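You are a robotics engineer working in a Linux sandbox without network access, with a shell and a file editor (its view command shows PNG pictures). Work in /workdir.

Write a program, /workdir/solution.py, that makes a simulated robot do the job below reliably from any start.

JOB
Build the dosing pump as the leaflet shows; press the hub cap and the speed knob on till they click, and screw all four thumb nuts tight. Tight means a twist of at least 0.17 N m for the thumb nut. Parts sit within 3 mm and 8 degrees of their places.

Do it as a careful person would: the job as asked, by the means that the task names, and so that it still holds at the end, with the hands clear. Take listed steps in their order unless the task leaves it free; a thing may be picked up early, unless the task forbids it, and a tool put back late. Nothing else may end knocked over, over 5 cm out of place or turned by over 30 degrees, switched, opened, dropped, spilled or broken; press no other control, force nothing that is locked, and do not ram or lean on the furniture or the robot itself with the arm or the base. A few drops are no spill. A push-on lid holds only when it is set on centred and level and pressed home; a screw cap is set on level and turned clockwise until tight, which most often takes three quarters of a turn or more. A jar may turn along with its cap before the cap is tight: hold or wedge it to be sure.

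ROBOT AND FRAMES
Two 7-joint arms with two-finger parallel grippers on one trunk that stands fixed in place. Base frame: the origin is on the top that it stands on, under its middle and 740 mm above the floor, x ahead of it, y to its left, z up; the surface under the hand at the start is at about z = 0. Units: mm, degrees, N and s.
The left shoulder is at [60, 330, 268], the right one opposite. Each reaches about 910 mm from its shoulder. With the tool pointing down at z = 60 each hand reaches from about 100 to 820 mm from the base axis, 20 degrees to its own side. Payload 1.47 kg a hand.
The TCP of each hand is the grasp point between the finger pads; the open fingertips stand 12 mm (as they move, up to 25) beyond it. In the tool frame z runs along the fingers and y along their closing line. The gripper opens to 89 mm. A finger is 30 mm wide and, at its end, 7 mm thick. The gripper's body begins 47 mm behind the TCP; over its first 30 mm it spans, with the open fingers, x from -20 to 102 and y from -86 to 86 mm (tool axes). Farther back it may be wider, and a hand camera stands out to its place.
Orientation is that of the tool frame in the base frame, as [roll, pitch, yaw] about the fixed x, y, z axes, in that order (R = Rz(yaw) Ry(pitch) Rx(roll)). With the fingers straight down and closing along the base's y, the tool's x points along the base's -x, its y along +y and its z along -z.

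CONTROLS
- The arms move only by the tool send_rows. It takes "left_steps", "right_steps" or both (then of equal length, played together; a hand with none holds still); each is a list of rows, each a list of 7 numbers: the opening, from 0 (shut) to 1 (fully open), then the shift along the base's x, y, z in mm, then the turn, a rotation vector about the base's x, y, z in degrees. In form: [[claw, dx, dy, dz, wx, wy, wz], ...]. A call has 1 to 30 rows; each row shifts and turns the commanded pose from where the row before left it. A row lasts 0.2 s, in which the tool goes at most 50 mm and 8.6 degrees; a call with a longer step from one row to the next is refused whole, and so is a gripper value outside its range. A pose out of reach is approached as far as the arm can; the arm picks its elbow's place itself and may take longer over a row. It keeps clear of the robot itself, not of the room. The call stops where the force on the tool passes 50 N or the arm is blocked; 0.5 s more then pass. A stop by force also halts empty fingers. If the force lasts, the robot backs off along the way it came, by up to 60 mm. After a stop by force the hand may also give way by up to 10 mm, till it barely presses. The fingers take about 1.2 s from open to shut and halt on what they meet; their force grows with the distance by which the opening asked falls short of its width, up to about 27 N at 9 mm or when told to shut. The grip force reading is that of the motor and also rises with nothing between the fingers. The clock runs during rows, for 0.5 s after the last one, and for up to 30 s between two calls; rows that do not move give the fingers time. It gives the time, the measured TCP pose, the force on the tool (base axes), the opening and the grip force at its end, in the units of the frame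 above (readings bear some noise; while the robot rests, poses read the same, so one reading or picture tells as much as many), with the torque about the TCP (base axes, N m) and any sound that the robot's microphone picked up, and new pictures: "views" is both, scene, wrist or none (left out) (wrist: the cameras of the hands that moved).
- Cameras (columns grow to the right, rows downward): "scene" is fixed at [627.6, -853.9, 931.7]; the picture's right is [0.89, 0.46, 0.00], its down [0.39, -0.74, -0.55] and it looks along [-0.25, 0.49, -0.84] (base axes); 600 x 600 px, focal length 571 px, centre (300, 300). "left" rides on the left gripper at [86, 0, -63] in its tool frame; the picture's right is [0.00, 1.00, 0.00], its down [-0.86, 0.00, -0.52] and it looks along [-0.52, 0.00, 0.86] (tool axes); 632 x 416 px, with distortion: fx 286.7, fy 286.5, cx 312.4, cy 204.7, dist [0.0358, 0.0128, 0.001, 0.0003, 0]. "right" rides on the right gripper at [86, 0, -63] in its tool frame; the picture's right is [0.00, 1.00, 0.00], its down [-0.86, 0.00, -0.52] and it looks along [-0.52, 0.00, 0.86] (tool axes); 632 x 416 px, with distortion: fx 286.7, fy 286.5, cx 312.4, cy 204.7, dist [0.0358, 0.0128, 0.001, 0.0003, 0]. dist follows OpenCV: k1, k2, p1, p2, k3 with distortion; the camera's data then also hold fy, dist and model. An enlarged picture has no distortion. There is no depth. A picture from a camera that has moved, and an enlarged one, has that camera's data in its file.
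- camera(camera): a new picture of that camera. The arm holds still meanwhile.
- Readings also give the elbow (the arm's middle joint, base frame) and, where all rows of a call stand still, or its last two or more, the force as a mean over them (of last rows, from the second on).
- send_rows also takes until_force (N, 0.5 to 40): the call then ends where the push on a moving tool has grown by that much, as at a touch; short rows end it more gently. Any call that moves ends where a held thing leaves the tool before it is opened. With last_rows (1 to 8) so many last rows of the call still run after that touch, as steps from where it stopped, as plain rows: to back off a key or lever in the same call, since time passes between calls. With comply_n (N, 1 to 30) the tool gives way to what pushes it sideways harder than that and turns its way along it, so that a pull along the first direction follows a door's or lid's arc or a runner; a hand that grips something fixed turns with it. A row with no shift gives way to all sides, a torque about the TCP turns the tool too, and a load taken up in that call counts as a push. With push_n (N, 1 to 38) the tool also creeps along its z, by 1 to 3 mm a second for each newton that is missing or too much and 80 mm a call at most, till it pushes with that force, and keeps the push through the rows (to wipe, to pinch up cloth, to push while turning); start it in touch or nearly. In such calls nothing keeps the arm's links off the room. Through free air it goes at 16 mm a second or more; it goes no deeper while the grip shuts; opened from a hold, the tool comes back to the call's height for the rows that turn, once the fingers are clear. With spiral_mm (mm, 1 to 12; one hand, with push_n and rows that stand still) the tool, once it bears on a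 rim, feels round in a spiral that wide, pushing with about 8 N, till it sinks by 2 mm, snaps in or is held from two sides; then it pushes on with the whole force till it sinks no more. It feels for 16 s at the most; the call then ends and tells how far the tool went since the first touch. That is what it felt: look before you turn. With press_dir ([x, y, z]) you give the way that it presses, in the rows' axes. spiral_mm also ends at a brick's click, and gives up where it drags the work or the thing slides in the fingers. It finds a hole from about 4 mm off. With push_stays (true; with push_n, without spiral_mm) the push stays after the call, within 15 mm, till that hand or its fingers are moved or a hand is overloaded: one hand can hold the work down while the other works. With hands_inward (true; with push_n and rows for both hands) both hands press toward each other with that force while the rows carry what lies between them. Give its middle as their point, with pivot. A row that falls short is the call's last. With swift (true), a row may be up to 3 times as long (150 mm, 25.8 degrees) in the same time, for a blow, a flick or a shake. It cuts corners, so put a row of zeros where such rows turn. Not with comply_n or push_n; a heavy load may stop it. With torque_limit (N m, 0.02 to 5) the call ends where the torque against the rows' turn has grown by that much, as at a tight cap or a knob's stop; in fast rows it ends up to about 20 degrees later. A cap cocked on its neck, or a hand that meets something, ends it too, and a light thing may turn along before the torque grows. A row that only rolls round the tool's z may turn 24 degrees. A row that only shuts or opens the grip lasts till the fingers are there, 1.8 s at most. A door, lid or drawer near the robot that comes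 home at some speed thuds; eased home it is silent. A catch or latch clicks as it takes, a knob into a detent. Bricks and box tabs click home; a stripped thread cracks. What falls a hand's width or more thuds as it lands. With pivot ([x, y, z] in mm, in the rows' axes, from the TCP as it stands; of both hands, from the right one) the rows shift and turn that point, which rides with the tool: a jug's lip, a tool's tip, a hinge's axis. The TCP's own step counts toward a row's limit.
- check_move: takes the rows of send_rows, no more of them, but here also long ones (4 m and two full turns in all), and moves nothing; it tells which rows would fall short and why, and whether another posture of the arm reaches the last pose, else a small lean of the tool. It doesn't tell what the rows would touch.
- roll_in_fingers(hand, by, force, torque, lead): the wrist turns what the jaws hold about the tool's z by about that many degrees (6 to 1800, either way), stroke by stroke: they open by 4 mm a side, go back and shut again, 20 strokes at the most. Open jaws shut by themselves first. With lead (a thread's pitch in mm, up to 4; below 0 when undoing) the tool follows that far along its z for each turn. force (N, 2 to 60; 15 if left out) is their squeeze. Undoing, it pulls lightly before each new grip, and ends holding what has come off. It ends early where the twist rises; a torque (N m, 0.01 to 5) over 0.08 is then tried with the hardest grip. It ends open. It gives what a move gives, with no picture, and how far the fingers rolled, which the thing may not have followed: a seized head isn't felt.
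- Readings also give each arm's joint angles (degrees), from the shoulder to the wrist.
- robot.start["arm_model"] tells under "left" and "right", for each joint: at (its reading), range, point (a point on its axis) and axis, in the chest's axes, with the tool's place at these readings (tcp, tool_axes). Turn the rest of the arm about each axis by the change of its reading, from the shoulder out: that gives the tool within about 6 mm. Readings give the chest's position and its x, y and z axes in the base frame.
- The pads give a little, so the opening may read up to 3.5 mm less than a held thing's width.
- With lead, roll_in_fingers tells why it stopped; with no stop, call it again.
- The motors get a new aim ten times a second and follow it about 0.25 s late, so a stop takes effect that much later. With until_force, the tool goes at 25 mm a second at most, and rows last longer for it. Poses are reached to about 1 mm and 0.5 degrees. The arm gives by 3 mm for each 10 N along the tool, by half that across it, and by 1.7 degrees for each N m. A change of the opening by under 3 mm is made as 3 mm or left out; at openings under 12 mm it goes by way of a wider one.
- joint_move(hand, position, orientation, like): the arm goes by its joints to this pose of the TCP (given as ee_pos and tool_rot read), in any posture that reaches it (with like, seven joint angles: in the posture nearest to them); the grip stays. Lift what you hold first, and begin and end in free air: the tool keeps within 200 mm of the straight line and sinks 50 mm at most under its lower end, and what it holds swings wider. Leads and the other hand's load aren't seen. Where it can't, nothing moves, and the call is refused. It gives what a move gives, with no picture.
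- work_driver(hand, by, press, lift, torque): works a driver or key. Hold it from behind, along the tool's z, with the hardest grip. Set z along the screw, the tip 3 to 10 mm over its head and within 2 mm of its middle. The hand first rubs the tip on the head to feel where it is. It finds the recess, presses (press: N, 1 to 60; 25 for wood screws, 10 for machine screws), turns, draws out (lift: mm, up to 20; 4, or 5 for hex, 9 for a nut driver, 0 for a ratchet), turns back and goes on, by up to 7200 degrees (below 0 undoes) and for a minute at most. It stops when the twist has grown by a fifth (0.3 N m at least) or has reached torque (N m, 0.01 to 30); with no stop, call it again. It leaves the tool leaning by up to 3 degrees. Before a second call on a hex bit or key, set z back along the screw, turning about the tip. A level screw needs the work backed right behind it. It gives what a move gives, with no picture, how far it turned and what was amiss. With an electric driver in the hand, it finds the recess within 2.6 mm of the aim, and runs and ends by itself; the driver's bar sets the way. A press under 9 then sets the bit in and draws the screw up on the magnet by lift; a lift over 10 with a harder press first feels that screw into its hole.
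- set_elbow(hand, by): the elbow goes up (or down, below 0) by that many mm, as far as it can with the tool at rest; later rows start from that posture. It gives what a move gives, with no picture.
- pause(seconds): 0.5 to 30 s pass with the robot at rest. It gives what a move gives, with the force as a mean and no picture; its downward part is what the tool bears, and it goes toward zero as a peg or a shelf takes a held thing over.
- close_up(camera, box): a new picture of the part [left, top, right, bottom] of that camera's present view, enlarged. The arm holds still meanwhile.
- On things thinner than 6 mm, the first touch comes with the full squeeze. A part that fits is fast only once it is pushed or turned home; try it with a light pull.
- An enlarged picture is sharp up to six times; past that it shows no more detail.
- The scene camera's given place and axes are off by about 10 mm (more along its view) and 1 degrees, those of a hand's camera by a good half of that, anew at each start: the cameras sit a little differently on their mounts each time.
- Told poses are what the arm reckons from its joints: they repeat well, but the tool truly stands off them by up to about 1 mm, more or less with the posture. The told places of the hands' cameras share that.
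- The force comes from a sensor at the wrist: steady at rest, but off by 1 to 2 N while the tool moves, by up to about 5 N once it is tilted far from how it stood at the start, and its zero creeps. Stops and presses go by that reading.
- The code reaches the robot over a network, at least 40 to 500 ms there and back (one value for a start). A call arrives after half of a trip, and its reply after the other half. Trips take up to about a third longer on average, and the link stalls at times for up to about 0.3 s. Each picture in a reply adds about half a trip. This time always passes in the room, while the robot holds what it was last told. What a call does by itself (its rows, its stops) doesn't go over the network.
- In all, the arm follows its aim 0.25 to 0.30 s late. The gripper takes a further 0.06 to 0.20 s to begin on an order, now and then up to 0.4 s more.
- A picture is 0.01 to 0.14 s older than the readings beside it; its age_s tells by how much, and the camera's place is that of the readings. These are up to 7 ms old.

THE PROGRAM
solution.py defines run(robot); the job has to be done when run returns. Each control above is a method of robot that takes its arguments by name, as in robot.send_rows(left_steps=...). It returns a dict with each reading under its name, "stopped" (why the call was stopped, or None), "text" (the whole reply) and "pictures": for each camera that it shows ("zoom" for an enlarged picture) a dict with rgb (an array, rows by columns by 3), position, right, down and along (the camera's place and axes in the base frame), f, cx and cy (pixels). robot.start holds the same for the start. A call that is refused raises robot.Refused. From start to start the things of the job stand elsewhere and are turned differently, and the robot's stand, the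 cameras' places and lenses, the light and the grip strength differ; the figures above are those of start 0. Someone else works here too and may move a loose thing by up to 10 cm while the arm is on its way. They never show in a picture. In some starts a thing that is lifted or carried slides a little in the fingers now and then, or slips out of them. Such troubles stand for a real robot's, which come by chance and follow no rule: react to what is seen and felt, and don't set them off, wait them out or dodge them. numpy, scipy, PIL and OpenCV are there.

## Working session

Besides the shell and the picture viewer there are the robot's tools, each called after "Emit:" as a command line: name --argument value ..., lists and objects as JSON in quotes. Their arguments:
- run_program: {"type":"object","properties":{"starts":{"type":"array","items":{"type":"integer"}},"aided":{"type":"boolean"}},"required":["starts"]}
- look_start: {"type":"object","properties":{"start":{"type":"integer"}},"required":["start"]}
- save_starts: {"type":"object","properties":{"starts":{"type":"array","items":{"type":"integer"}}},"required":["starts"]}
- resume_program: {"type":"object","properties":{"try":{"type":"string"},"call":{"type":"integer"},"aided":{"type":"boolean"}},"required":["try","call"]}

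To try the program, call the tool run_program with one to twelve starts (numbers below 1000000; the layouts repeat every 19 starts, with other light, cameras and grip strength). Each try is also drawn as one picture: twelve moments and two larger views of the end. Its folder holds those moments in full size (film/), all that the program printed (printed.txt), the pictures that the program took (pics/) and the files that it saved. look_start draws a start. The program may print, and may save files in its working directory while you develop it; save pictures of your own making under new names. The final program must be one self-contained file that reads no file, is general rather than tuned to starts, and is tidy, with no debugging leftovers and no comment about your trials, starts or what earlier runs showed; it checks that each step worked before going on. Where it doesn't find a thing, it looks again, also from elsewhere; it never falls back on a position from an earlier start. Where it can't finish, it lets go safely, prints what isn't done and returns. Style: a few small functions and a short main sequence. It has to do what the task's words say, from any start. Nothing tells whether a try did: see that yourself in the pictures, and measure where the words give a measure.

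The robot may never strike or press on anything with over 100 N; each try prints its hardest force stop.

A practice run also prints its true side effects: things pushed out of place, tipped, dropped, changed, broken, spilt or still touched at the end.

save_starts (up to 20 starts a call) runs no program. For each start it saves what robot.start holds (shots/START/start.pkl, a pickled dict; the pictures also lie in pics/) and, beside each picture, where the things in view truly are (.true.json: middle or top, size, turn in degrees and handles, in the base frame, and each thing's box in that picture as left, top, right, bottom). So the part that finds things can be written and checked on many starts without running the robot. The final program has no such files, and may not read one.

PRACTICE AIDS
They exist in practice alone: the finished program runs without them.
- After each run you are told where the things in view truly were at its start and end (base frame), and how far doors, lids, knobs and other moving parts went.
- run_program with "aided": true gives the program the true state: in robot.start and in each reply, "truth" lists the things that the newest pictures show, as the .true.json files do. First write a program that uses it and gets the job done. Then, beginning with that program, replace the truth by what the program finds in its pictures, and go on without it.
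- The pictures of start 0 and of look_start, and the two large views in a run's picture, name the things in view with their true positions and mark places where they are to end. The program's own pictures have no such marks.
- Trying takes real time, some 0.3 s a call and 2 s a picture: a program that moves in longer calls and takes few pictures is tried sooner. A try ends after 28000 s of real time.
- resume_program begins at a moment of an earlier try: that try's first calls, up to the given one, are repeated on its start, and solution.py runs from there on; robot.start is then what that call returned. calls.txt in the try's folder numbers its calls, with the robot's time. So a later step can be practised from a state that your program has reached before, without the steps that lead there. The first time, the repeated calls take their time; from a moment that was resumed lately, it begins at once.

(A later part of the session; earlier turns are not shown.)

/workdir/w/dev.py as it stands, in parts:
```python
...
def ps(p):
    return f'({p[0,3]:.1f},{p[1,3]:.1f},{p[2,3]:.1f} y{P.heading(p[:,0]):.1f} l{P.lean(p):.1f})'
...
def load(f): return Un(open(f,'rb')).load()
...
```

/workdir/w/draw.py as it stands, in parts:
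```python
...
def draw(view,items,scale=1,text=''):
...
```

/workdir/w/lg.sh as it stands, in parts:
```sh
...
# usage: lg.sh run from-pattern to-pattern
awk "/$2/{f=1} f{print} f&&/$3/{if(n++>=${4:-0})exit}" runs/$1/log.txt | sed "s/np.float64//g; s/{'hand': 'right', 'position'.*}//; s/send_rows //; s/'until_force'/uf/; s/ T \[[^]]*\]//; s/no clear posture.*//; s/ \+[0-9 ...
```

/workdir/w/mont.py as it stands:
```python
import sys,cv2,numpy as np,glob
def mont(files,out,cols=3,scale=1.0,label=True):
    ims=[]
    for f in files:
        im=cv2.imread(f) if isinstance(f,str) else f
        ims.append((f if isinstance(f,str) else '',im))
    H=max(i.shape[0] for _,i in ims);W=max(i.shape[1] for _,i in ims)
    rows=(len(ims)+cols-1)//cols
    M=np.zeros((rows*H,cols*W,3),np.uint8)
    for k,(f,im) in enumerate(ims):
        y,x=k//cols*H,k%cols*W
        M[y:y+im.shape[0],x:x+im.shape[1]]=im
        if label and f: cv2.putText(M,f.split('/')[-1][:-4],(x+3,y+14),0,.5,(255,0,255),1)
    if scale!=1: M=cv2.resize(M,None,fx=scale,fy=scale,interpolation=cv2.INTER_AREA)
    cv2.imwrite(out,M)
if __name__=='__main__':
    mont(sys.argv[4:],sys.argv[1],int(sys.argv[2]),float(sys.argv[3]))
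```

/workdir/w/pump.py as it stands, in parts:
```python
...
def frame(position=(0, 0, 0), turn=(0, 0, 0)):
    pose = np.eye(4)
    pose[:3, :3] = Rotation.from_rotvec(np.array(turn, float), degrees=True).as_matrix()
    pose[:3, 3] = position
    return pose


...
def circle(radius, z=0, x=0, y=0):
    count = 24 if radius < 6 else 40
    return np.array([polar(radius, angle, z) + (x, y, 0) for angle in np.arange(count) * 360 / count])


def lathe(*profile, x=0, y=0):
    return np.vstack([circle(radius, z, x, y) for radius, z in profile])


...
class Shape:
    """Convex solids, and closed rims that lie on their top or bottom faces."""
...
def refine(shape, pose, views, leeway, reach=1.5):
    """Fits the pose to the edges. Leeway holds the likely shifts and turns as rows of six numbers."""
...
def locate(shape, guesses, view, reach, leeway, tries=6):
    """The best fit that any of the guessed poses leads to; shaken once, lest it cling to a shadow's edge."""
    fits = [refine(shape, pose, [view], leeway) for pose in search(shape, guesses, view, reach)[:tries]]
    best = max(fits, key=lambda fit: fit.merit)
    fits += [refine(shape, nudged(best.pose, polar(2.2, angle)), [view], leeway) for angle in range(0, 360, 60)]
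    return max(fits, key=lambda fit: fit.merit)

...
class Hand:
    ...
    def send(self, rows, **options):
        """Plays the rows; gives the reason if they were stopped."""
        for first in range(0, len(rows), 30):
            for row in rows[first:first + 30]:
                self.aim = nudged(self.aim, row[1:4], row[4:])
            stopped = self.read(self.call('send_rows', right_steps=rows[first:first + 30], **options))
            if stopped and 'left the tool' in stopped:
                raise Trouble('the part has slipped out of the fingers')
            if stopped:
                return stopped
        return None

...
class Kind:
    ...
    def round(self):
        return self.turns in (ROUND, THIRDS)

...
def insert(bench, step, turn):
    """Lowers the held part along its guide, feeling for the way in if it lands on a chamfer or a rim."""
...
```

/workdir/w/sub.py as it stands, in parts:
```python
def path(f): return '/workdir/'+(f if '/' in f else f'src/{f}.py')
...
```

```bash
cd /workdir; sed -n '575,760p' runs/054_start211/log.txt | sed "s/np.float64//g; s/{'hand': 'right', 'position'.*}//; s/send_rows //; s/'until_force'/uf/; s/ T \[[^]]*\]//; s/no clear posture.*//; s/ \+[0-9]*r\]/]/" | cut -c1-170
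```

```text
[ 597   877s] === STEP 16 thumb nut
[ 600   878s] direct thumb nut (731.4,-414.0,-0.1 y0.8 l0.0) ('pick', '(731.4,-414.0,29.9 roll233 tilt-0.0 wr677)', 'turn', 315)
[ 603   883s]   travel -> (730.7,-413.4,88.8 roll233 tilt0.0 wr676) [  5.  52. -20.  66.  17.  65. -61.]
[ 604   883s]   fit#186 NUT (731.3,-414.5,-0.1 y-134.2 l0.0) d=[-0.02 -0.43 -0.  ] t=[ 0.    0.   -0.02] share=0.72 spread=0.71 len=210
[ 606   887s]   n=7 {uf: 6} [ 730.8 -414.8   29.5] w 30.4 F [-0.9  0.2  0. ] 
[ 606   887s]   feel left 0.7 off goal [-0.53 -0.33 -0.39] [ 0.14 -0.14  0.13]
[ 608   890s]   n=4 {} [ 731.3 -414.2   89.6] w 0.0 F [-0.8  0.6 -0.6] stopped in row 4 (right hand): the held thing left the tool; the commanded pose is now the measured
Trying again, since the part has slipped out of the fingers.
[ 612   896s]   n=7 {} [ 730.5 -414.4  270.6] w 6.0 F [-0.4 -0.2 -0.4] OOR: row 6 (row 6: the arm is stretched; short by 10.0 mm and 0.0 degrees)
[ 614   900s]   joint_move n=0  [ 516.3 -387.8  339.7] w 6.0 F [-0.5  0.  -0.3] J [ -5.  -4.  -2. 103.  -0.  81.   0.] 
[ 617   904s]   travel -> (731.5,-414.5,119.9 roll180 tilt-0.1 wr677) [-6. 48. -2. 64.  2. 68. -1.]
[ 618   904s]   fit#187 NUT (722.9,-428.1,15.9 y-0.2 l180.0) d=[ -8.42 -13.92  -0.  ] t=[180.    -0.36  -0.  ] share=0.46 spread=0.45 len=199
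[ 618   904s]   fit#188 NUT (723.4,-427.5,-2.7 y-0.9 l4.9) d=[ -7.35 -13.76  -4.28] t=[-18.81   3.81  -0.26] share=0.55 spread=0.54 len=212
[ 618   904s]   fit#189 ROLLER (716.0,-429.7,8.9 y91.3 l90.0) d=[ -5.33 -15.31  -1.  ] t=[68.65 70.26 70.26] share=0.36 spread=0.35 len=156
[ 618   904s]   fit#190 ROLLER (728.2,-423.0,2.0 y-1.3 l15.2) d=[ -4.74 -10.87  -0.68] t=[-9.84 -9.   -2.06] share=0.43 spread=0.42 len=172
[ 618   904s]   fit#191 NUT (723.7,-427.8,-3.5 y-0.5 l1.6) d=[-0.31 -0.01 -0.78] t=[-1.65 -3.91  0.43] share=0.65 spread=0.63 len=210
[ 618   904s]   fit#192 ROLLER (728.1,-423.0,1.8 y-1.8 l15.3) d=[-0.09 -0.01 -0.24] t=[ 0.03 -0.04 -0.47] share=0.44 spread=0.43 len=172
[ 618   904s] noted thumb nut (723.7,-427.8,-3.5 y-0.5 l1.6)
[ 618   904s] examine thumb nut [ 731.3  -414.2    -0.08] -> ('thumb nut', array([ 723.64, -427.97,    4.51]), '(723.7,-427.8,-3.5 y-0.5 l1.6)')
[ 621   911s] direct thumb nut (428.4,-258.9,-0.1 y-0.5 l0.0) ('pick', '(428.4,-258.9,29.9 roll184 tilt-0.0 wr375)', 'turn', 315)
[ 624   915s]   travel -> (427.5,-258.8,90.2 roll183 tilt0.2 wr373) [  3.  -4.   8. 148.   1.  37.  -4.]
[ 625   915s]   fit#193 NUT (428.2,-258.9,-0.1 y-165.6 l0.0) d=[-0.15  0.    0.  ] t=[ 0.    0.   -0.11] share=0.77 spread=0.75 len=210
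[ 627   918s]   n=7 {uf: 6} [ 428.1 -258.7   29.7] w 30.8 F [-0.6  0.1 -0.2] 
[ 627   918s]   feel left 0.3 off goal [-0.15  0.17 -0.19] [-0.1  -0.02  0.12]
[ 629   921s] taken w 24.8 hold [-0.09  0.   29.8 ] nominal [ 0.    0.   29.99]
[ 631   925s]   travel -> (359.2,-373.5,212.5 roll190 tilt-0.0 wr302) [ -6. -33.  -2. 149.  -1.  64.  -8.]
[ 632   925s]   fit#194 LANDMARKS (301.9,-375.3,-0.3 y-133.5 l0.0) d=[-0.55 -0.46  0.03] t=[0.   0.   0.08] share=0.67 spread=0.62 len=88
[ 633   925s]   fit#195 guide16 (301.9,-375.3,-0.3 y-133.5 l0.0) d=[ 0.01 -0.01  0.  ] t=[ 0.    0.   -0.01] share=0.75 spread=0.65 len=43
[ 634   925s]   fit#196 NUT (359.3,-373.8,183.0 y-178.8 l0.2) d=[ 0.24 -0.35  0.35] t=[ 0.05  0.15 -0.08] share=0.83 spread=0.79 len=155
[ 634   925s] hold [ 0.12  0.34 29.45] axis [  0.15   0.06 -57.3 ] w 24.8
[ 634   925s] aim (358.3,-373.5,152.2 roll190 tilt0.1 wr301)
[ 636   930s]   n=9 {uf: 6} [ 358.8 -373.7  163.6] w 24.8 F [-0.9 -0.1 -0.7] 
[ 636   930s]   feel left 0.6 off goal [ 0.52 -0.22 11.4 ] [ 0.04  0.11 -0.18]
[ 637   932s]   n=4 {uf: 6} [ 358.6 -373.8  158.7] w 24.8 F [-0.4  0.3 -0.3] stopped in row 4 TOUCH
[ 637   932s]   feel left 3.2 off goal [ 0.32 -0.32  6.5 ] [ 0.03  0.08 -0.14]
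[ 640   934s]   fit#197 NUT (358.9,-373.7,129.1 y-133.5 l0.1) d=[0.41 0.1  0.08] t=[ 0.08 -0.09 -0.02] share=0.84 spread=0.82 len=210
[ 640   934s] CHECKPOINT 17 call 640
[ 640   934s] === STEP 17 thumb nut
[ 643   935s] direct thumb nut (723.7,-427.8,-3.5 y-0.5 l1.6) ('pick', '(727.1,-425.1,26.6 roll233 tilt1.3 wr674)', 'turn', 285)
[ 646   941s]   travel -> (725.7,-427.1,86.1 roll234 tilt1.4 wr672) [ -8.  49.  -2.  68.   3.  63. -55.]
[ 647   941s]   fit#198 NUT (723.7,-427.2,-3.5 y-135.1 l1.6) d=[-0.01  0.57  0.  ] t=[-0.    0.    0.36] share=0.72 spread=0.71 len=209
[ 649   944s]   n=6 {uf: 6} [ 726.3 -425.2   26.7] w 30.8 F [-1.2 -0.1  1.4] 
[ 649   944s]   feel left 1.1 off goal [-0.79 -0.73  0.1 ] [-0.07 -0.26  0.14]
[ 651   947s] taken w 24.8 hold [-4.36  0.   30.41] nominal [-5.    0.   29.99]
[ 653   954s]   travel -> (249.7,-378.8,213.4 roll166 tilt0.2 wr195) [-14. -61.  -0. 163.  -0.  78.  14.]
[ 654   954s]   fit#199 LANDMARKS (301.9,-374.8,-0.3 y-133.6 l0.0) d=[-0.01  0.47 -0.09] t=[ 0.    0.   -0.03] share=0.69 spread=0.67 len=184
[ 655   954s]   fit#200 guide17 (302.0,-374.8,-0.3 y-133.6 l0.0) d=[ 0.1   0.01 -0.  ] t=[ 0.  0. -0.] share=0.71 spread=0.61 len=44
[ 656   954s]   fit#201 NUT (245.5,-376.7,182.8 y151.5 l1.1) d=[-0.28 -0.02 -0.14] t=[0.45 1.24 0.03] share=0.69 spread=0.69 len=149
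[ 656   954s] hold [-4.78  0.18 30.54] axis [  1.3   -0.2  -57.28] w 24.8
[ 656   954s] aim (249.1,-378.1,153.3 roll165 tilt1.3 wr188)
[ 658   958s]   n=9 {uf: 6} [ 249.7 -378.2  165. ] w 24.8 F [-0.6  0.5 -0.5] 
[ 658   958s]   feel left 0.9 off goal [ 0.6  -0.07 11.7 ] [ 0.13 -0.07  0.07]
[ 659   959s]   n=4 {uf: 6} [ 249.9 -378.2  157. ] w 24.8 F [-0.7  0.2 -1. ] 
[ 659   959s]   feel left 0.7 off goal [ 0.8  -0.07  3.7 ] [ 0.1  -0.05  0.05]
[ 662   962s]   fit#202 NUT (245.4,-376.3,128.5 y-133.4 l0.3) d=[ 0.03 -0.03 -0.49] t=[-0.23 -0.16  0.12] share=0.19 spread=0.19 len=207
[ 664   965s]   travel -> (245.4,-376.2,211.4 roll120 tilt0.1 wr191) [-27. -64.  10. 164.   9.  80.  50.]
[ 665   965s]   fit#203 NUT (245.3,-376.5,128.9 y-133.5 l0.1) d=[-0.13 -0.21 -0.09] t=[ 0.04 -0.1   0.03] share=0.23 spread=0.22 len=207
[ 667   971s]   travel -> (245.6,-376.3,211.8 roll240 tilt0.2 wr189) [  8. -66. -16. 164. -15.  81. -43.]
[ 668   971s]   fit#204 NUT (245.4,-376.4,129.1 y-133.5 l0.0) d=[ 0.03 -0.12  0.12] t=[-0.03  0.03  0.09] share=0.32 spread=0.31 len=207
Trying again, since the thumb nut is not in its place.
[ 673   980s]   joint_move n=0  [ 506.7 -442.1  339.5] w 30.8 F [-0.6  0.  -0.2] J [-12.  -4.  -2. 102.   0.  81.  -0.] 
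[ 675   983s]   travel -> (244.7,-376.2,211.4 roll180 tilt0.2 wr189) [-13. -63.  -0. 164.  -0.  79.   1.]
[ 676   983s]   fit#205 NUT (245.4,-376.2,129.5 y-133.5 l0.0) d=[-0.02  0.02  0.51] t=[0.03 0.03 0.03] share=0.22 spread=0.21 len=207
[ 678   986s]   travel -> (245.0,-375.9,211.7 roll119 tilt0.2 wr191) [-30. -64.  13. 164.  11.  80.  48.]
[ 679   986s]   fit#206 NUT (245.3,-376.4,129.0 y-133.5 l0.1) d=[-0.05 -0.17  0.01] t=[ 0.06 -0.06  0.08] share=0.24 spread=0.23 len=207
[ 681   993s]   travel -> (245.0,-376.1,211.5 roll240 tilt0.2 wr190) [  4. -65. -14. 164. -13.  80. -46.]
[ 682   993s]   fit#207 NUT (245.3,-376.7,129.0 y-133.5 l0.3) d=[-0.13 -0.42  0.05] t=[-0.06 -0.28  0.02] share=0.30 spread=0.29 len=209
[ 682   993s]   fit#208 NUT (250.8,-370.1,128.8 y-133.6 l7.8) d=[-0.18 -0.55 -0.17] t=[-0.22 -0.73  0.12] share=0.26 spread=0.25 len=612
[ 682   993s]   fit#209 NUT (250.9,-376.0,129.3 y-135.9 l22.0) d=[-0.39 -0.58  0.19] t=[-3.7   3.58 -0.89] share=0.26 spread=0.25 len=569
[ 682   993s]   fit#210 NUT (251.4,-370.1,129.0 y-132.9 l7.6) d=[-0.29 -0.6   0.07] t=[1.   1.94 0.95] share=0.24 spread=0.24 len=609
[ 682   993s]   fit#211 NUT (248.1,-374.4,129.3 y-135.3 l22.1) d=[-0.37 -0.61  0.18] t=[-2.9   2.88 -1.8 ] share=0.24 spread=0.24 len=586
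[ 682   993s]   fit#212 NUT (252.1,-371.7,128.5 y-132.1 l7.3) d=[-0.62 -0.48 -0.41] t=[1.89 0.99 1.41] share=0.26 spread=0.25 len=591
[ 682   993s]   fit#213 NUT (254.6,-372.5,132.6 y-135.2 l17.0) d=[ 0.02  0.06 -0.3 ] t=[ 1.2  -2.5   0.01] share=0.22 spread=0.22 len=564
[ 682   993s]   fit#214 NUT (244.5,-376.9,133.5 y-133.8 l17.2) d=[ 0.19 -0.02  0.57] t=[ 1.98  0.7  -0.96] share=0.23 spread=0.23 len=598
[ 682   993s]   fit#215 NUT (254.3,-372.5,128.3 y-129.6 l21.9) d=[-0.    0.24 -0.79] t=[ 1.97 -3.8   2.11] share=0.26 spread=0.26 len=531
[ 682   993s]   fit#216 NUT (251.8,-373.2,128.0 y-135.2 l6.9) d=[-0.29  0.75 -0.94] t=[ 4.8  -1.23 -1.51] share=0.28 spread=0.28 len=587
[ 682   993s]   fit#217 NUT (256.0,-368.1,133.8 y-132.2 l12.4) d=[0.41 0.57 0.78] t=[ 2.84 -3.35  1.29] share=0.23 spread=0.22 len=582
[ 682   993s]   fit#218 NUT (246.7,-372.2,128.8 y-136.3 l20.6) d=[-0.47 -0.68 -0.29] t=[-6.69  1.69 -3.21] share=0.24 spread=0.23 len=606
[ 682   993s]   fit#219 NUT (250.0,-371.8,128.0 y-134.1 l9.2) d=[-0.3  -0.36 -0.97] t=[-4.53 -0.01 -0.47] share=0.21 spread=0.21 len=616
[ 682   993s]   fit#220 NUT (251.8,-376.1,127.7 y-134.2 l15.5) d=[-0.1   0.9  -1.12] t=[ 1.44  2.04 -0.56] share=0.25 spread=0.25 len=560
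[ 682   993s]   fit#221 NUT (251.3,-370.7,129.0 y-131.8 l3.9) d=[-0.49 -0.24  0.02] t=[ 3.68 -1.28  1.84] share=0.24 spread=0.24 len=622
[ 682   993s]   fit#222 NUT (252.8,-367.1,138.0 y-132.7 l20.1) d=[-0.16 -0.38  0.97] t=[-1.83  2.03 -0.64] share=0.20 spread=0.19 len=607
[ 682   993s]   fit#223 NUT (252.9,-368.7,132.6 y-136.6 l7.5) d=[ 0.08 -0.28 -0.34] t=[ 0.77 -0.54 -3.34] share=0.22 spread=0.22 len=627
[ 682   993s]   fit#224 NUT (249.1,-373.1,129.0 y-134.8 l16.7) d=[-0.74 -0.67 -0.25] t=[-5.42  6.9  -1.48] share=0.23 spread=0.23 len=600
[ 682   993s]   fit#225 NUT (254.9,-372.3,136.6 y-133.7 l9.4) d=[-0.06 -0.96 -0.42] t=[-6.7   1.45 -0.62] share=0.23 spread=0.22 len=573
[ 682   993s]   fit#226 NUT (246.0,-369.5,129.4 y-133.2 l17.6) d=[1.11 0.45 0.48] t=[-0.35 -0.27  0.38] share=0.24 spread=0.24 len=631
[ 682   993s]   fit#227 NUT (252.0,-369.0,132.6 y-133.6 l13.2) d=[ 0.7  -0.47 -0.14] t=[-0.27 -4.85 -0.74] share=0.22 spread=0.22 len=621
[ 684   999s]   travel -> (245.8,-375.7,260.2 roll180 tilt-0.1 wr192) [-14. -61.   0. 156.   0.  86.   0.]
[ 685   999s]   fit#228 NUT (247.3,-377.1,122.5 y-0.1 l0.0) d=[ 0.95 -0.8   0.  ] t=[ 0.    0.   -0.08] share=0.54 spread=0.53 len=212
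[ 685   999s]   fit#229 NUT (246.6,-376.9,120.6 y-0.4 l0.3) d=[ 0.23 -0.59 -3.56] t=[-22.12  -0.17  -0.42] share=0.65 spread=0.63 len=207
[ 685   999s]   fit#230 ROLLER (255.2,-377.6,137.7 y0.0 l0.0) d=[ 8.87 -1.32  0.  ] t=[0.   0.   0.01] share=0.34 spread=0.33 len=174
[ 685   999s]   fit#231 ROLLER (244.2,-389.0,131.5 y169.4 l90.0) d=[-0.23 -2.97 -1.  ] t=[ 11.25 121.74 121.74] share=0.42 spread=0.36 len=146
[ 685   999s]   fit#232 ROLLER (249.9,-378.1,140.0 y2.2 l21.5) d=[ 6.63 -3.97 -0.77] t=[-9.54 17.21  3.58] share=0.42 spread=0.41 len=166
[ 685   999s]   fit#233 ROLLER (252.1,-371.5,125.7 y-1.3 l18.9) d=[3.46 2.51 0.22] t=[ -8.73 -13.39  -2.34] share=0.39 spread=0.38 len=173
[ 685   999s]   fit#234 NUT (246.4,-376.8,120.2 y-0.4 l0.2) d=[-0.16  0.07 -0.37] t=[ 0.2   0.06 -0.01] share=0.65 spread=0.64 len=207
[ 685   999s]   fit#235 ROLLER (249.8,-378.3,139.8 y1.9 l21.5) d=[-0.12 -0.04 -0.2 ] t=[-0.52  0.35 -0.16] share=0.43 spread=0.41 len=165
[ 685   999s] noted thumb nut (246.4,-376.8,120.2 y-0.4 l0.2)
[ 685   999s] examine thumb nut [ 246.31 -376.25  137.65] -> ('thumb nut', array([ 246.38, -376.77,  128.23]), '(246.4,-376.8,120.2 y-0.4 l0.2)')
[ 688  1008s] direct thumb nut (246.4,-376.8,120.2 y-0.4 l0.2) ('pick', '(246.3,-376.8,150.2 roll164 tilt0.1 wr191)', 'turn', 285)
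[ 691  1011s]   travel -> (246.3,-377.3,210.0 roll163 tilt-0.0 wr193) [-19. -62.   4. 164.   3.  78.  13.]
[ 692  1011s]   fit#236 NUT (246.5,-377.7,120.2 y149.8 l0.2) d=[ 0.1  -0.89  0.  ] t=[-0.   -0.    0.23] share=0.56 spread=0.55 len=203
[ 694  1014s]   n=7 {uf: 6} [ 246.8 -377.3  150.2] w 30.8 F [-0.6  0.  -0.2] 
[ 694  1014s]   feel left 0.6 off goal [-2.3   0.83 -3.1 ] [-0.01 -0.09 -0.04]
[ 696  1017s] taken w 24.4 hold [-0.14  0.   30.06] nominal [ 0.    0.   29.99]
[ 698  1018s]   travel -> (245.5,-376.4,213.1 roll166 tilt0.2 wr190) [-18. -63.   3. 164.   3.  79.  11.]
[ 699  1018s]   fit#237 LANDMARKS (301.8,-374.8,-0.5 y-133.5 l0.0) d=[-0.16  0.03 -0.18] t=[0.   0.   0.01] share=0.70 spread=0.68 len=184
[ 700  1018s]   fit#238 guide17 (301.9,-374.8,-0.5 y-133.5 l0.0) d=[ 0.12  0.04 -0.  ] t=[ 0.  0. -0.] share=0.70 spread=0.59 len=43
[ 701  1018s]   fit#239 NUT (244.1,-375.6,180.8 y151.6 l0.3) d=[-1.31  0.67  0.72] t=[ 0.25  0.46 -0.01] share=0.66 spread=0.65 len=137
[ 701  1018s] hold [-1.68  0.03 32.34] axis [  0.53   0.   -57.3 ] w 24.4
[ 701  1018s] aim (246.6,-376.8,154.8 roll165 tilt0.5 wr190)
[ 703  1027s]   n=9 {uf: 6} [ 247.  -376.9  166.2] w 24.4 F [-1.  -0.3 -0.8] 
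[ 703  1027s]   feel left 0.5 off goal [ 0.44 -0.08 11.38] [0.18 0.01 0.1 ]
[ 704  1028s]   n=4 {uf: 6} [ 246.9 -376.8  157.8] w 24.4 F [-0.7  0.2 -0.5] 
[ 704  1028s]   feel left 0.4 off goal [0.34 0.02 2.98] [0.13 0.01 0.08]
[ 707  1031s]   fit#240 NUT (245.4,-376.0,128.1 y-133.6 l0.1) d=[ 0.16  0.2  -0.7 ] t=[ 0.08  0.05 -0.03] share=0.19 spread=0.19 len=208
[ 709  1033s]   travel -> (245.3,-376.5,211.5 roll120 tilt0.0 wr192) [-32. -64.  14. 163.  12.  80.  46.]
[ 710  1033s]   fit#241 NUT (245.2,-376.2,128.8 y-133.5 l0.2) d=[-0.07  0.01  0.06] t=[-0.14 -0.05 -0.01] share=0.23 spread=0.22 len=207
[ 712  1040s]   travel -> (245.0,-376.3,211.2 roll241 tilt0.2 wr191) [  3. -64. -13. 164. -12.  80. -47.]
[ 713  1040s]   fit#242 NUT (245.4,-376.6,128.7 y-133.5 l0.1) d=[ 0.15 -0.4  -0.06] t=[0.12 0.02 0.06] share=0.33 spread=0.32 len=207
Trying again, since the thumb nut is not in its place.
[ 718  1049s]   joint_move n=0  [ 506.3 -443.3  339.8] w 30.4 F [-0.6  0.2 -0.4] J [ -4.  -4. -10. 102.  -0.  81.   0.] 
[ 720  1052s]   travel -> (244.8,-377.0,211.0 roll180 tilt0.0 wr191) [ -7. -63.  -6. 164.  -5.  79.   6.]
[ 721  1052s]   fit#243 NUT (244.8,-376.3,130.3 y-133.5 l0.1) d=[-0.43 -0.06  1.48] t=[ 0.06 -0.11  0.03] share=0.22 spread=0.21 len=208
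[ 723  1055s]   travel -> (244.6,-376.5,211.1 roll120 tilt0.1 wr190) [-24. -64.   8. 164.   7.  79.  52.]
[ 724  1055s]   fit#244 NUT (245.2,-376.3,129.3 y-133.5 l0.1) d=[ 0.02 -0.08  0.52] t=[ 0.1  -0.05  0.  ] share=0.24 spread=0.22 len=207
[ 726  1062s]   travel -> (244.4,-376.5,212.2 roll241 tilt0.3 wr190) [ 11. -67. -19. 163. -17.  82. -41.]
[ 727  1062s]   fit#245 NUT (245.3,-376.6,128.9 y-133.6 l0.1) d=[ 0.13 -0.36  0.16] t=[ 0.13 -0.04 -0.04] share=0.32 spread=0.32 len=207
[ 727  1062s]   fit#246 NUT (252.9,-376.4,128.7 y-135.6 l23.7) d=[ 0.74 -0.55 -0.32] t=[-5.57 -2.63  0.78] share=0.25 spread=0.25 len=560
[ 727  1062s]   fit#247 NUT (247.2,-371.8,129.2 y-131.3 l20.2) d=[-0.02 -0.69  0.34] t=[-3.71  1.81  1.12] share=0.24 spread=0.24 len=611
[ 727  1062s]   fit#248 NUT (252.2,-372.1,128.1 y-131.9 l7.5) d=[-0.62 -0.15 -0.63] t=[0.9  0.54 1.49] share=0.26 spread=0.26 len=590
[ 727  1062s]   fit#249 NUT (254.4,-373.3,128.3 y-133.2 l21.4) d=[ 0.32 -0.1  -0.6 ] t=[ 0.81 -3.36 -1.57] share=0.26 spread=0.26 len=532
[ 727  1062s]   fit#250 NUT (251.3,-370.6,128.2 y-131.6 l7.1) d=[-0.13 -0.57 -0.53] t=[-0.09  1.24  2.  ] share=0.25 spread=0.25 len=612
[ 727  1062s]   fit#251 NUT (251.8,-376.5,127.6 y-135.1 l16.3) d=[ 0.02  0.63 -1.07] t=[ 0.9   1.54 -1.54] share=0.25 spread=0.25 len=553
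[ 727  1062s]   fit#252 NUT (248.3,-374.4,129.2 y-135.1 l21.7) d=[-0.52 -0.65  0.24] t=[-2.8   2.42 -1.52] share=0.24 spread=0.24 len=586
[ 727  1062s]   fit#253 NUT (256.2,-370.2,132.6 y-133.7 l12.2) d=[ 0.25  0.04 -0.3 ] t=[-1.22 -5.65 -0.96] share=0.23 spread=0.22 len=575
[ 727  1062s]   fit#254 NUT (253.1,-372.6,128.0 y-131.3 l10.6) d=[-0.1   0.08 -0.87] t=[ 3.82 -4.73  2.19] share=0.24 spread=0.24 len=570
[ 727  1062s]   fit#255 NUT (250.9,-370.2,128.6 y-132.5 l7.6) d=[ 0.13 -0.6  -0.15] t=[-0.82 -2.56  1.06] share=0.25 spread=0.25 len=611
[ 727  1062s]   fit#256 NUT (253.4,-367.9,137.5 y-133.3 l17.3) d=[ 0.36 -0.92  0.77] t=[-3.11 -0.99 -0.53] share=0.20 spread=0.20 len=604
[ 727  1062s]   fit#257 NUT (254.2,-373.8,133.2 y-135.1 l20.3) d=[-0.25 -0.48  0.34] t=[-2.3  -1.16  0.45] share=0.23 spread=0.23 len=562
[ 727  1062s]   fit#258 NUT (253.9,-375.3,132.0 y-134.1 l18.4) d=[-0.12  0.48 -0.8 ] t=[ 0.53 -1.01 -0.45] share=0.23 spread=0.23 len=539
[ 727  1062s]   fit#259 NUT (251.5,-370.4,129.3 y-133.1 l4.5) d=[ 0.04 -0.35  0.51] t=[ 4.23 -1.58  0.53] share=0.24 spread=0.24 len=622
[ 727  1062s]   fit#260 NUT (250.8,-369.9,128.9 y-134.7 l8.2) d=[ 0.27 -0.46  0.1 ] t=[ 2.48 -5.46 -1.24] share=0.25 spread=0.25 len=615
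[ 727  1062s]   fit#261 NUT (252.4,-368.9,132.4 y-135.4 l8.9) d=[ 0.87 -0.35 -0.07] t=[ 0.65 -9.14 -2.29] share=0.21 spread=0.21 len=626
[ 727  1062s]   fit#262 NUT (244.5,-376.7,133.5 y-134.4 l18.0) d=[0.36 0.04 0.72] t=[ 2.67  2.09 -2.  ] share=0.24 spread=0.24 len=600
[ 727  1062s]   fit#263 NUT (253.9,-372.3,131.5 y-132.4 l7.6) d=[-1.23 -0.07 -1.29] t=[-1.17  0.52  0.81] share=0.26 spread=0.26 len=581
[ 727  1062s]   fit#264 NUT (252.6,-369.9,132.9 y-131.7 l8.0) d=[-0.49 -0.27  0.12] t=[3.22 1.96 1.34] share=0.21 spread=0.21 len=613
[ 727  1062s]   fit#265 NUT (252.7,-368.4,132.5 y-133.0 l7.8) d=[-0.26  0.01 -0.28] t=[ 2.07 -0.52  0.18] share=0.22 spread=0.22 len=628
[ 729  1070s]   travel -> (245.3,-376.6,260.1 roll180 tilt0.1 wr191) [ -7. -62.  -4. 156.  -4.  86.   5.]
[ 730  1070s]   fit#266 NUT (247.2,-377.0,122.4 y-0.1 l0.0) d=[ 1.58 -0.97  0.  ] t=[ 0.    0.   -0.12] share=0.54 spread=0.53 len=212
[ 730  1070s]   fit#267 NUT (246.7,-376.9,120.7 y-1.9 l0.5) d=[ 0.98 -0.79 -3.33] t=[-22.3    0.02  -1.96] share=0.64 spread=0.62 len=207
[ 730  1070s]   fit#268 ROLLER (242.9,-383.5,131.4 y150.5 l90.0) d=[ 2.15  1.27 -1.  ] t=[ 29.11 110.74 110.74] share=0.40 spread=0.36 len=146
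[ 730  1070s]   fit#269 ROLLER (250.7,-370.8,125.3 y-0.9 l18.3) d=[3.23 2.72 0.  ] t=[ -6.98 -10.51  -1.5 ] share=0.39 spread=0.38 len=174
[ 730  1070s]   fit#270 NUT (246.6,-376.8,120.5 y-2.5 l0.3) d=[-0.08  0.05 -0.19] t=[ 0.19  0.02 -0.56] share=0.63 spread=0.62 len=207
[ 730  1070s]   fit#271 ROLLER (250.8,-370.9,125.2 y-1.0 l18.2) d=[ 0.04 -0.07 -0.17] t=[-0.46 -0.33 -0.24] share=0.38 spread=0.37 len=174
[ 730  1070s] noted thumb nut (246.6,-376.8,120.5 y-2.5 l0.3)
[ 730  1070s] examine thumb nut [ 245.67 -376.07  137.47] -> ('thumb nut', array([ 246.57, -376.81,  128.54]), '(246.6,-376.8,120.5 y-2.5 l0.3)')
[ 733  1078s] direct thumb nut (246.6,-376.8,120.5 y-2.5 l0.3) ('pick', '(246.4,-376.8,150.5 roll177 tilt0.3 wr190)', 'turn', 285)
[ 736  1081s]   travel -> (246.0,-376.9,210.8 roll177 tilt0.5 wr189) [ -9. -63.  -4. 164.  -4.  78.   7.]
[ 737  1081s]   fit#272 NUT (247.0,-377.1,120.5 y162.8 l0.3) d=[ 0.41 -0.28  0.  ] t=[-0.   -0.    0.29] share=0.56 spread=0.55 len=202
[ 739  1084s]   n=6 {uf: 6} [ 246.1 -376.8  150.3] w 30.4 F [-0.6 -0.1  0.7] 
[ 739  1084s]   feel left 0.8 off goal [-0.46  0.02 -4.52] [ 0.1  -0.08  0.19]
[ 741  1087s] taken w 23.2 hold [ 0.79  0.   29.86] nominal [ 0.    0.   29.99]
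[ 743  1088s]   travel -> (244.4,-375.4,212.0 roll165 tilt0.1 wr189) [-12. -63.  -1. 164.  -1.  79.  16.]
[ 744  1088s]   fit#273 LANDMARKS (301.9,-374.8,-0.6 y-133.5 l0.0) d=[ 0.16 -0.06 -0.11] t=[0.   0.   0.06] share=0.70 spread=0.68 len=184
[ 745  1088s]   fit#274 guide17 (302.0,-374.8,-0.6 y-133.5 l0.0) d=[ 0.14  0.01 -0.  ] t=[ 0.    0.   -0.01] share=0.71 spread=0.60 len=43
[ 746  1088s]   fit#275 NUT (243.6,-375.1,179.6 y151.3 l0.5) d=[-1.48  0.66  0.41] t=[ 0.37  0.51 -0.02] share=0.65 spread=0.64 len=128
[ 746  1088s] hold [ 0.75  0.32 30.12] axis [  1.59   0.12 -57.28] w 23.2
[ 746  1088s] aim (244.3,-375.2,152.4 roll164 tilt1.6 wr182)
[ 748  1096s]   n=9 {uf: 6} [ 244.2 -375.1  165.4] w 23.2 F [-2.3  0.4  4.5] 
[ 749  1097s]   feel left 2.0 off goal [-0.59 -0.07 12.75] [-0.12  0.22 -0.17]
[ 750  1098s]   n=4 {'push_n': 5} [ 245.6 -375.8  162. ] w 23.2 F [ 0.5 -3.5  1. ] 
[ 752  1100s]   n=4 {'push_n': 5} [ 245.4 -376.3  156.6] w 23.2 F [ 2.5 -1.4  0.9] 
[ 755  1103s]   fit#276 NUT (245.3,-376.2,128.7 y-133.5 l0.2) d=[0.   0.14 0.08] t=[ 0.    0.17 -0.02] share=0.19 spread=0.19 len=208
[ 757  1106s]   travel -> (245.6,-375.6,210.4 roll120 tilt0.1 wr191) [-25. -63.   9. 164.   8.  79.  51.]
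[ 758  1106s]   fit#277 NUT (245.2,-376.4,128.7 y-133.4 l0.3) d=[-0.11  0.01  0.03] t=[-0.33  0.06  0.07] share=0.23 spread=0.22 len=207
[ 760  1113s]   travel -> (245.3,-376.6,210.4 roll240 tilt-0.0 wr191) [  9. -66. -17. 164. -16.  81. -43.]
[ 761  1113s]   fit#278 NUT (245.3,-376.6,128.8 y-133.4 l0.4) d=[-0.1  -0.2   0.17] t=[-0.17 -0.35  0.06] share=0.33 spread=0.33 len=207
Trying again, since the thumb nut is not in its place.
[ 766  1120s]   joint_move n=0  [ 506.1 -441.   340.1] w 29.2 F [-0.7  0.3  0.3] J [-14.  -4.  -0. 103.   0.  81.  -0.] 
[ 768  1122s]   travel -> (605.7,-550.8,286.4 roll180 tilt24.7 wr463) [-18.   4.  -5. 111.   0.  40.  -0.]
[ 771  1124s]   travel -> (646.7,-381.0,286.1 roll180 tilt24.8 wr463) [ -8.   4.   4. 111.  -1.  40.   1.]
[ 774  1127s]   travel -> (416.0,-459.7,336.3 roll180 tilt24.9 wr253) [-16. -39.  -3. 142.  -3.  52.   2.]
[ 777  1129s]   travel -> (395.7,-270.5,341.1 roll179 tilt19.9 wr239) [  2. -44.   6. 141.   6.  63.  -4.]
[ 780  1131s]   travel -> (286.8,-103.2,310.3 roll179 tilt20.0 wr218) [ 23. -51.  16. 148.  17.  62. -15.]
[ 783  1133s]   travel -> (176.6,-10.3,291.0 roll180 tilt20.1 wr237) [ 39. -49.  24. 149.  26.  59. -21.]
[ 786  1135s]   travel -> (72.3,-150.9,302.7 roll150 tilt10.6 wr129) [ 46. -80.  18. 153.  21.  96.  -9.]
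```

```bash
cd /workdir; python3 w/mont.py /tmp/m.png 4 1 runs/054_start211/fit{186,187,191,198,201,202,204,234}.jpg; python3 - <<'E'
from PIL import Image
print(Image.open('/tmp/m.png').size)
E
```

```text
(2528, 830)
```

View /tmp/m.png

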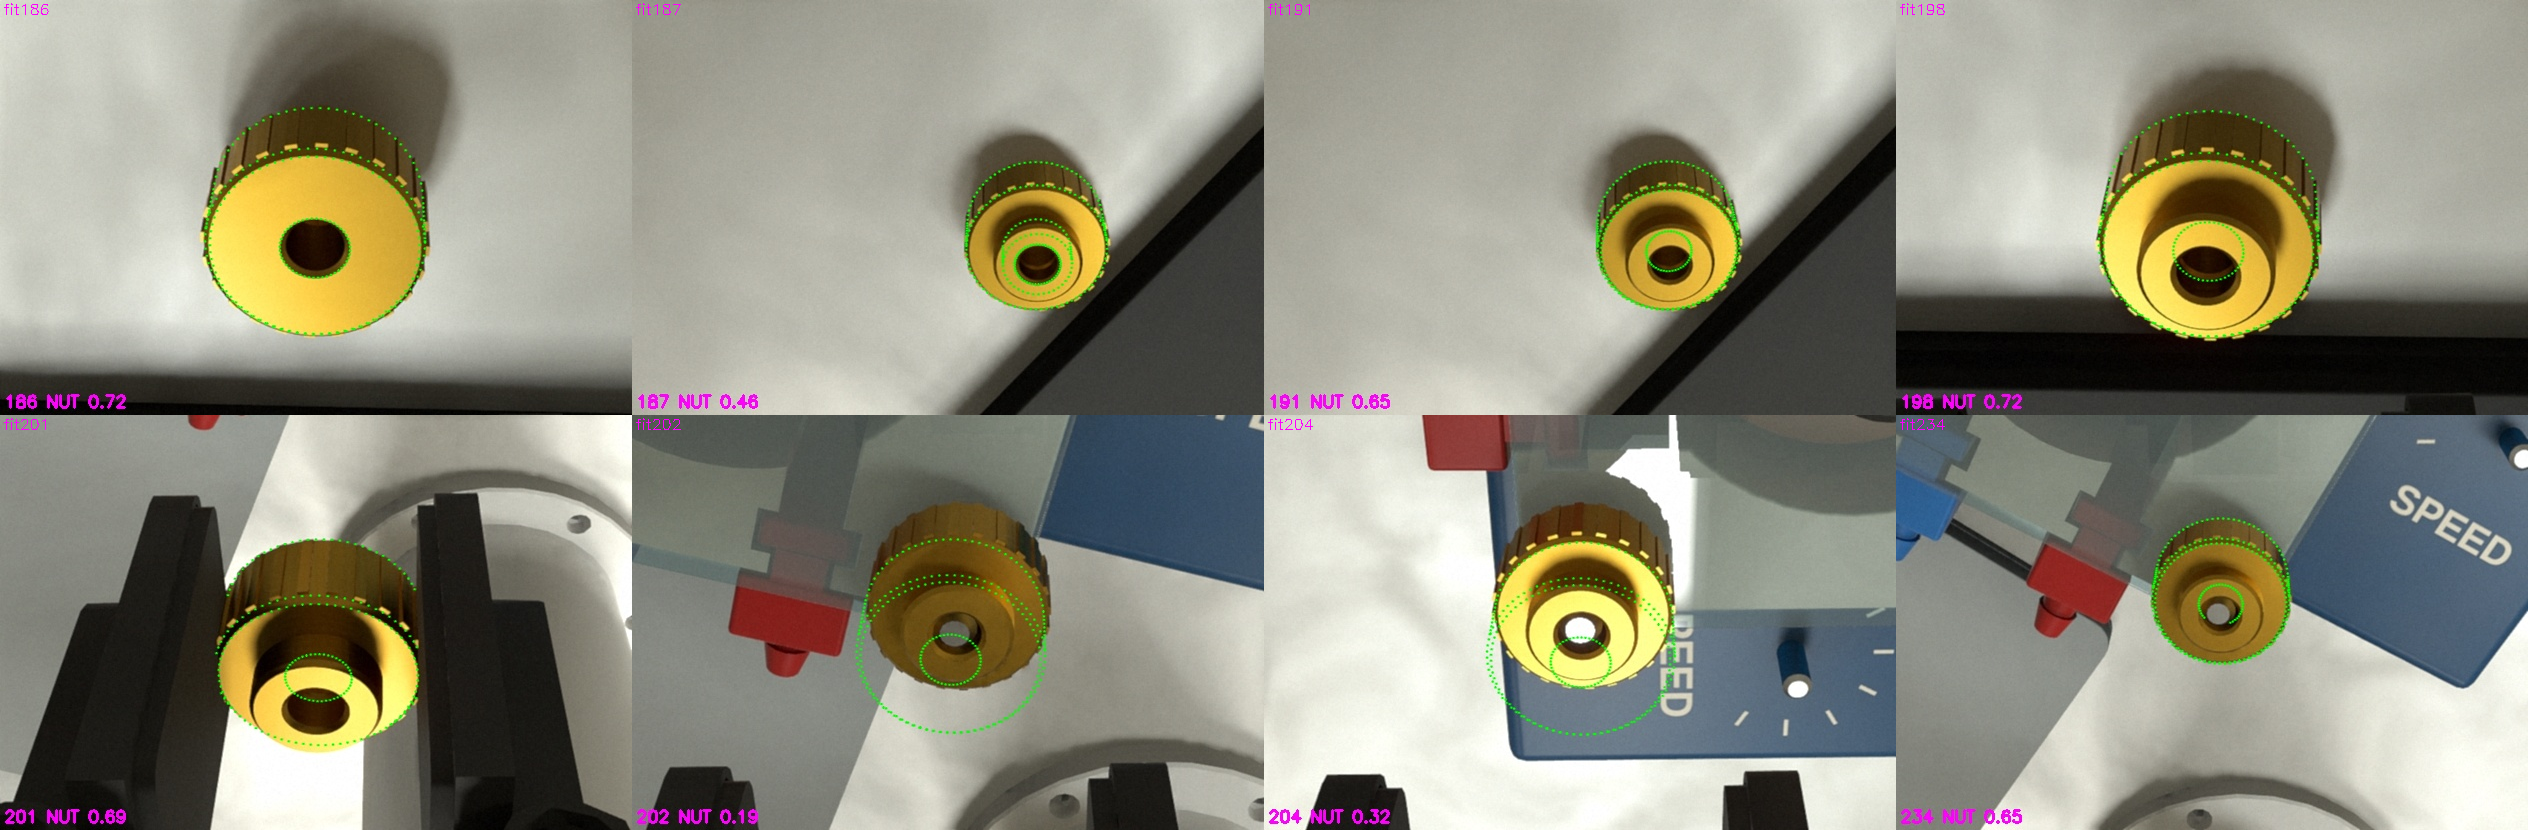

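```bash
cd /workdir; cat w/draw.py; ls runs/054_start211/view06[0-9]*; cat > /tmp/nut.py <<'E'
import sys; sys.path.insert(0,'/workdir/w')
from dev import *
from pump import *
import itertools
vs=[load(f'/workdir/runs/054_start211/view{n:04d}.pkl')[0] for n in (618,647)]
res=[]
def model(cr,ch,bz,bore=4):
    return Shape([lathe((11.9,bz),(12.5, bz+.75), (12.5, 15.25), (11.9, 16)), lathe((cr, 0), (cr, bz))], [circle(4, 16)], [circle(bore, 0)])
for cr,bz in itertools.product((7,7.25,7.5,7.75,8),(3.5,4,4.5,5)):
    sh=model(cr,0,bz)
    p=frame((723,-428,16),180*X)
    f=locate(sh,[p],vs[1],8,[2,2,0,0,0,1])
    f2=refine(sh,f.pose,vs,[2,2,1,0,0,1])
    print(cr,bz,round(f.share,2),round(f2.share,2),ps(f2.pose))
E
python3 /tmp/nut.py
```

```text
import numpy as np,cv2
def draw(view,items,scale=1,text=''):
    im=np.ascontiguousarray(view.picture['rgb'][...,::-1])
    if scale!=1: im=cv2.resize(im,None,fx=scale,fy=scale,interpolation=cv2.INTER_CUBIC)
    for k,(shape,pose) in enumerate(items):
        p,_,_=shape.outline(pose,view)
        for u in view.project(p)*scale-.5:
            cv2.circle(im,tuple(int(a) for a in (u*16).round()),10,[(0,255,0),(255,0,255),(0,0,255)][k%3],-1,cv2.LINE_AA,4)
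    if text: cv2.putText(im,text,(4,im.shape[0]-8),0,.55,(255,0,255),2)
    return im
runs/054_start211/view0604.pkl
runs/054_start211/view0618.pkl
runs/054_start211/view0625.pkl
runs/054_start211/view0632.pkl
runs/054_start211/view0633.pkl
runs/054_start211/view0634.pkl
runs/054_start211/view0640.pkl
runs/054_start211/view0647.pkl
runs/054_start211/view0654.pkl
runs/054_start211/view0655.pkl
runs/054_start211/view0656.pkl
runs/054_start211/view0662.pkl
runs/054_start211/view0665.pkl
runs/054_start211/view0668.pkl
runs/054_start211/view0676.pkl
runs/054_start211/view0679.pkl
runs/054_start211/view0682.pkl
runs/054_start211/view0685.pkl
runs/054_start211/view0692.pkl
runs/054_start211/view0699.pkl
7 3.5 0.6 0.52 (723.0,-428.1,14.9 y0.0 l180.0)
7 4 0.62 0.54 (723.0,-428.1,15.4 y0.0 l180.0)
7 4.5 0.67 0.62 (723.0,-428.1,15.9 y0.0 l180.0)
7 5 0.66 0.65 (723.0,-428.1,16.3 y0.0 l180.0)
7.25 3.5 0.62 0.54 (723.1,-428.0,14.9 y-0.0 l180.0)
7.25 4 0.61 0.54 (723.0,-428.1,15.4 y0.0 l180.0)
7.25 4.5 0.68 0.64 (723.0,-428.1,15.9 y0.0 l180.0)
7.25 5 0.73 0.7 (723.0,-428.1,16.2 y0.1 l180.0)
7.5 3.5 0.62 0.56 (723.0,-428.1,14.9 y-0.0 l180.0)
7.5 4 0.67 0.6 (723.0,-428.1,15.4 y0.0 l180.0)
7.5 4.5 0.67 0.62 (723.0,-428.1,15.9 y0.0 l180.0)
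7.5 5 0.66 0.65 (723.0,-428.1,16.3 y0.0 l180.0)
7.75 3.5 0.63 0.57 (723.0,-428.1,14.9 y-0.0 l180.0)
7.75 4 0.7 0.63 (722.9,-428.1,15.3 y0.0 l180.0)
7.75 4.5 0.74 0.67 (722.9,-428.1,15.7 y0.0 l180.0)
7.75 5 0.68 0.66 (722.9,-428.1,16.1 y0.0 l180.0)
8 3.5 0.63 0.55 (723.1,-428.1,14.9 y-0.0 l180.0)
8 4 0.65 0.57 (723.0,-428.1,15.3 y0.1 l180.0)
8 4.5 0.66 0.61 (723.0,-428.1,15.7 y0.1 l180.0)
8 5 0.63 0.6 (723.0,-428.1,16.3 y0.1 l180.0)
```

```bash
cd /workdir; cat > /tmp/nut.py <<'E'
import sys; sys.path.insert(0,'/workdir/w')
from dev import *
from pump import *
import itertools
vs=[load(f'/workdir/runs/054_start211/view{n:04d}.pkl')[0] for n in (618,647,656,668)]
def model(cr,ch,bz,bore=4,c2=.5):
    return Shape([lathe((11.9,bz),(12.5, bz+.75), (12.5, 15.25), (11.9, 16)), lathe((cr-ch, 0), (cr,ch), (cr, bz))], [circle(4, 16)], [circle(bore, 0)])
ims=[]
for cr,ch,bz,bore in itertools.product((7.5,7.75,8,8.25),(.001,.5,.8),(4.5,5,5.5),(4,3.9)):
    sh=model(cr,ch,bz,bore)
    p=frame((723,-428,16),180*X)
    f=locate(sh,[p],vs[1],8,[2,2,0,0,0,1])
    f2=refine(sh,f.pose,vs[:2],[2,2,1,0,0,1])
    ims.append((f2.share,cr,ch,bz,bore,round(f.share,2),ps(f2.pose),sh,f2.pose))
ims.sort(key=lambda a:-a[0])
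for i in ims[:12]: print(round(i[0],2),*i[1:7])
sh,p=ims[0][-2:]
cv2.imwrite('/tmp/m.png',np.hstack([draw(vs[1],[(sh,p)],2)[100:750,300:1000],draw(vs[1],[],2)[100:750,300:1000],draw(vs[2],[],2)[180:830,300:1000]]))
E
python3 /tmp/nut.py
```

```text
0.72 7.75 0.5 5 4 0.75 (722.9,-428.1,16.2 y0.0 l180.0)
0.71 7.75 0.5 5 3.9 0.74 (722.9,-428.1,16.2 y0.0 l180.0)
0.68 7.75 0.001 4.5 4 0.75 (722.9,-428.1,15.7 y0.0 l180.0)
0.68 7.75 0.001 4.5 3.9 0.75 (722.9,-428.1,15.7 y0.0 l180.0)
0.67 8 0.8 5 4 0.7 (722.9,-428.1,16.2 y0.1 l180.0)
0.67 8 0.8 5 3.9 0.7 (722.9,-428.1,16.2 y0.1 l180.0)
0.66 7.75 0.5 4.5 4 0.71 (722.9,-428.1,15.9 y0.0 l180.0)
0.66 7.75 0.5 4.5 3.9 0.71 (722.9,-428.1,15.9 y0.0 l180.0)
0.65 7.75 0.5 5.5 3.9 0.65 (722.9,-428.2,16.4 y0.0 l180.0)
0.65 7.75 0.001 5 4 0.66 (722.9,-428.2,16.0 y0.0 l180.0)
0.65 7.75 0.8 5 4 0.67 (723.0,-428.1,16.3 y0.0 l180.0)
0.65 7.75 0.5 5.5 4 0.65 (722.9,-428.2,16.4 y0.0 l180.0)
```

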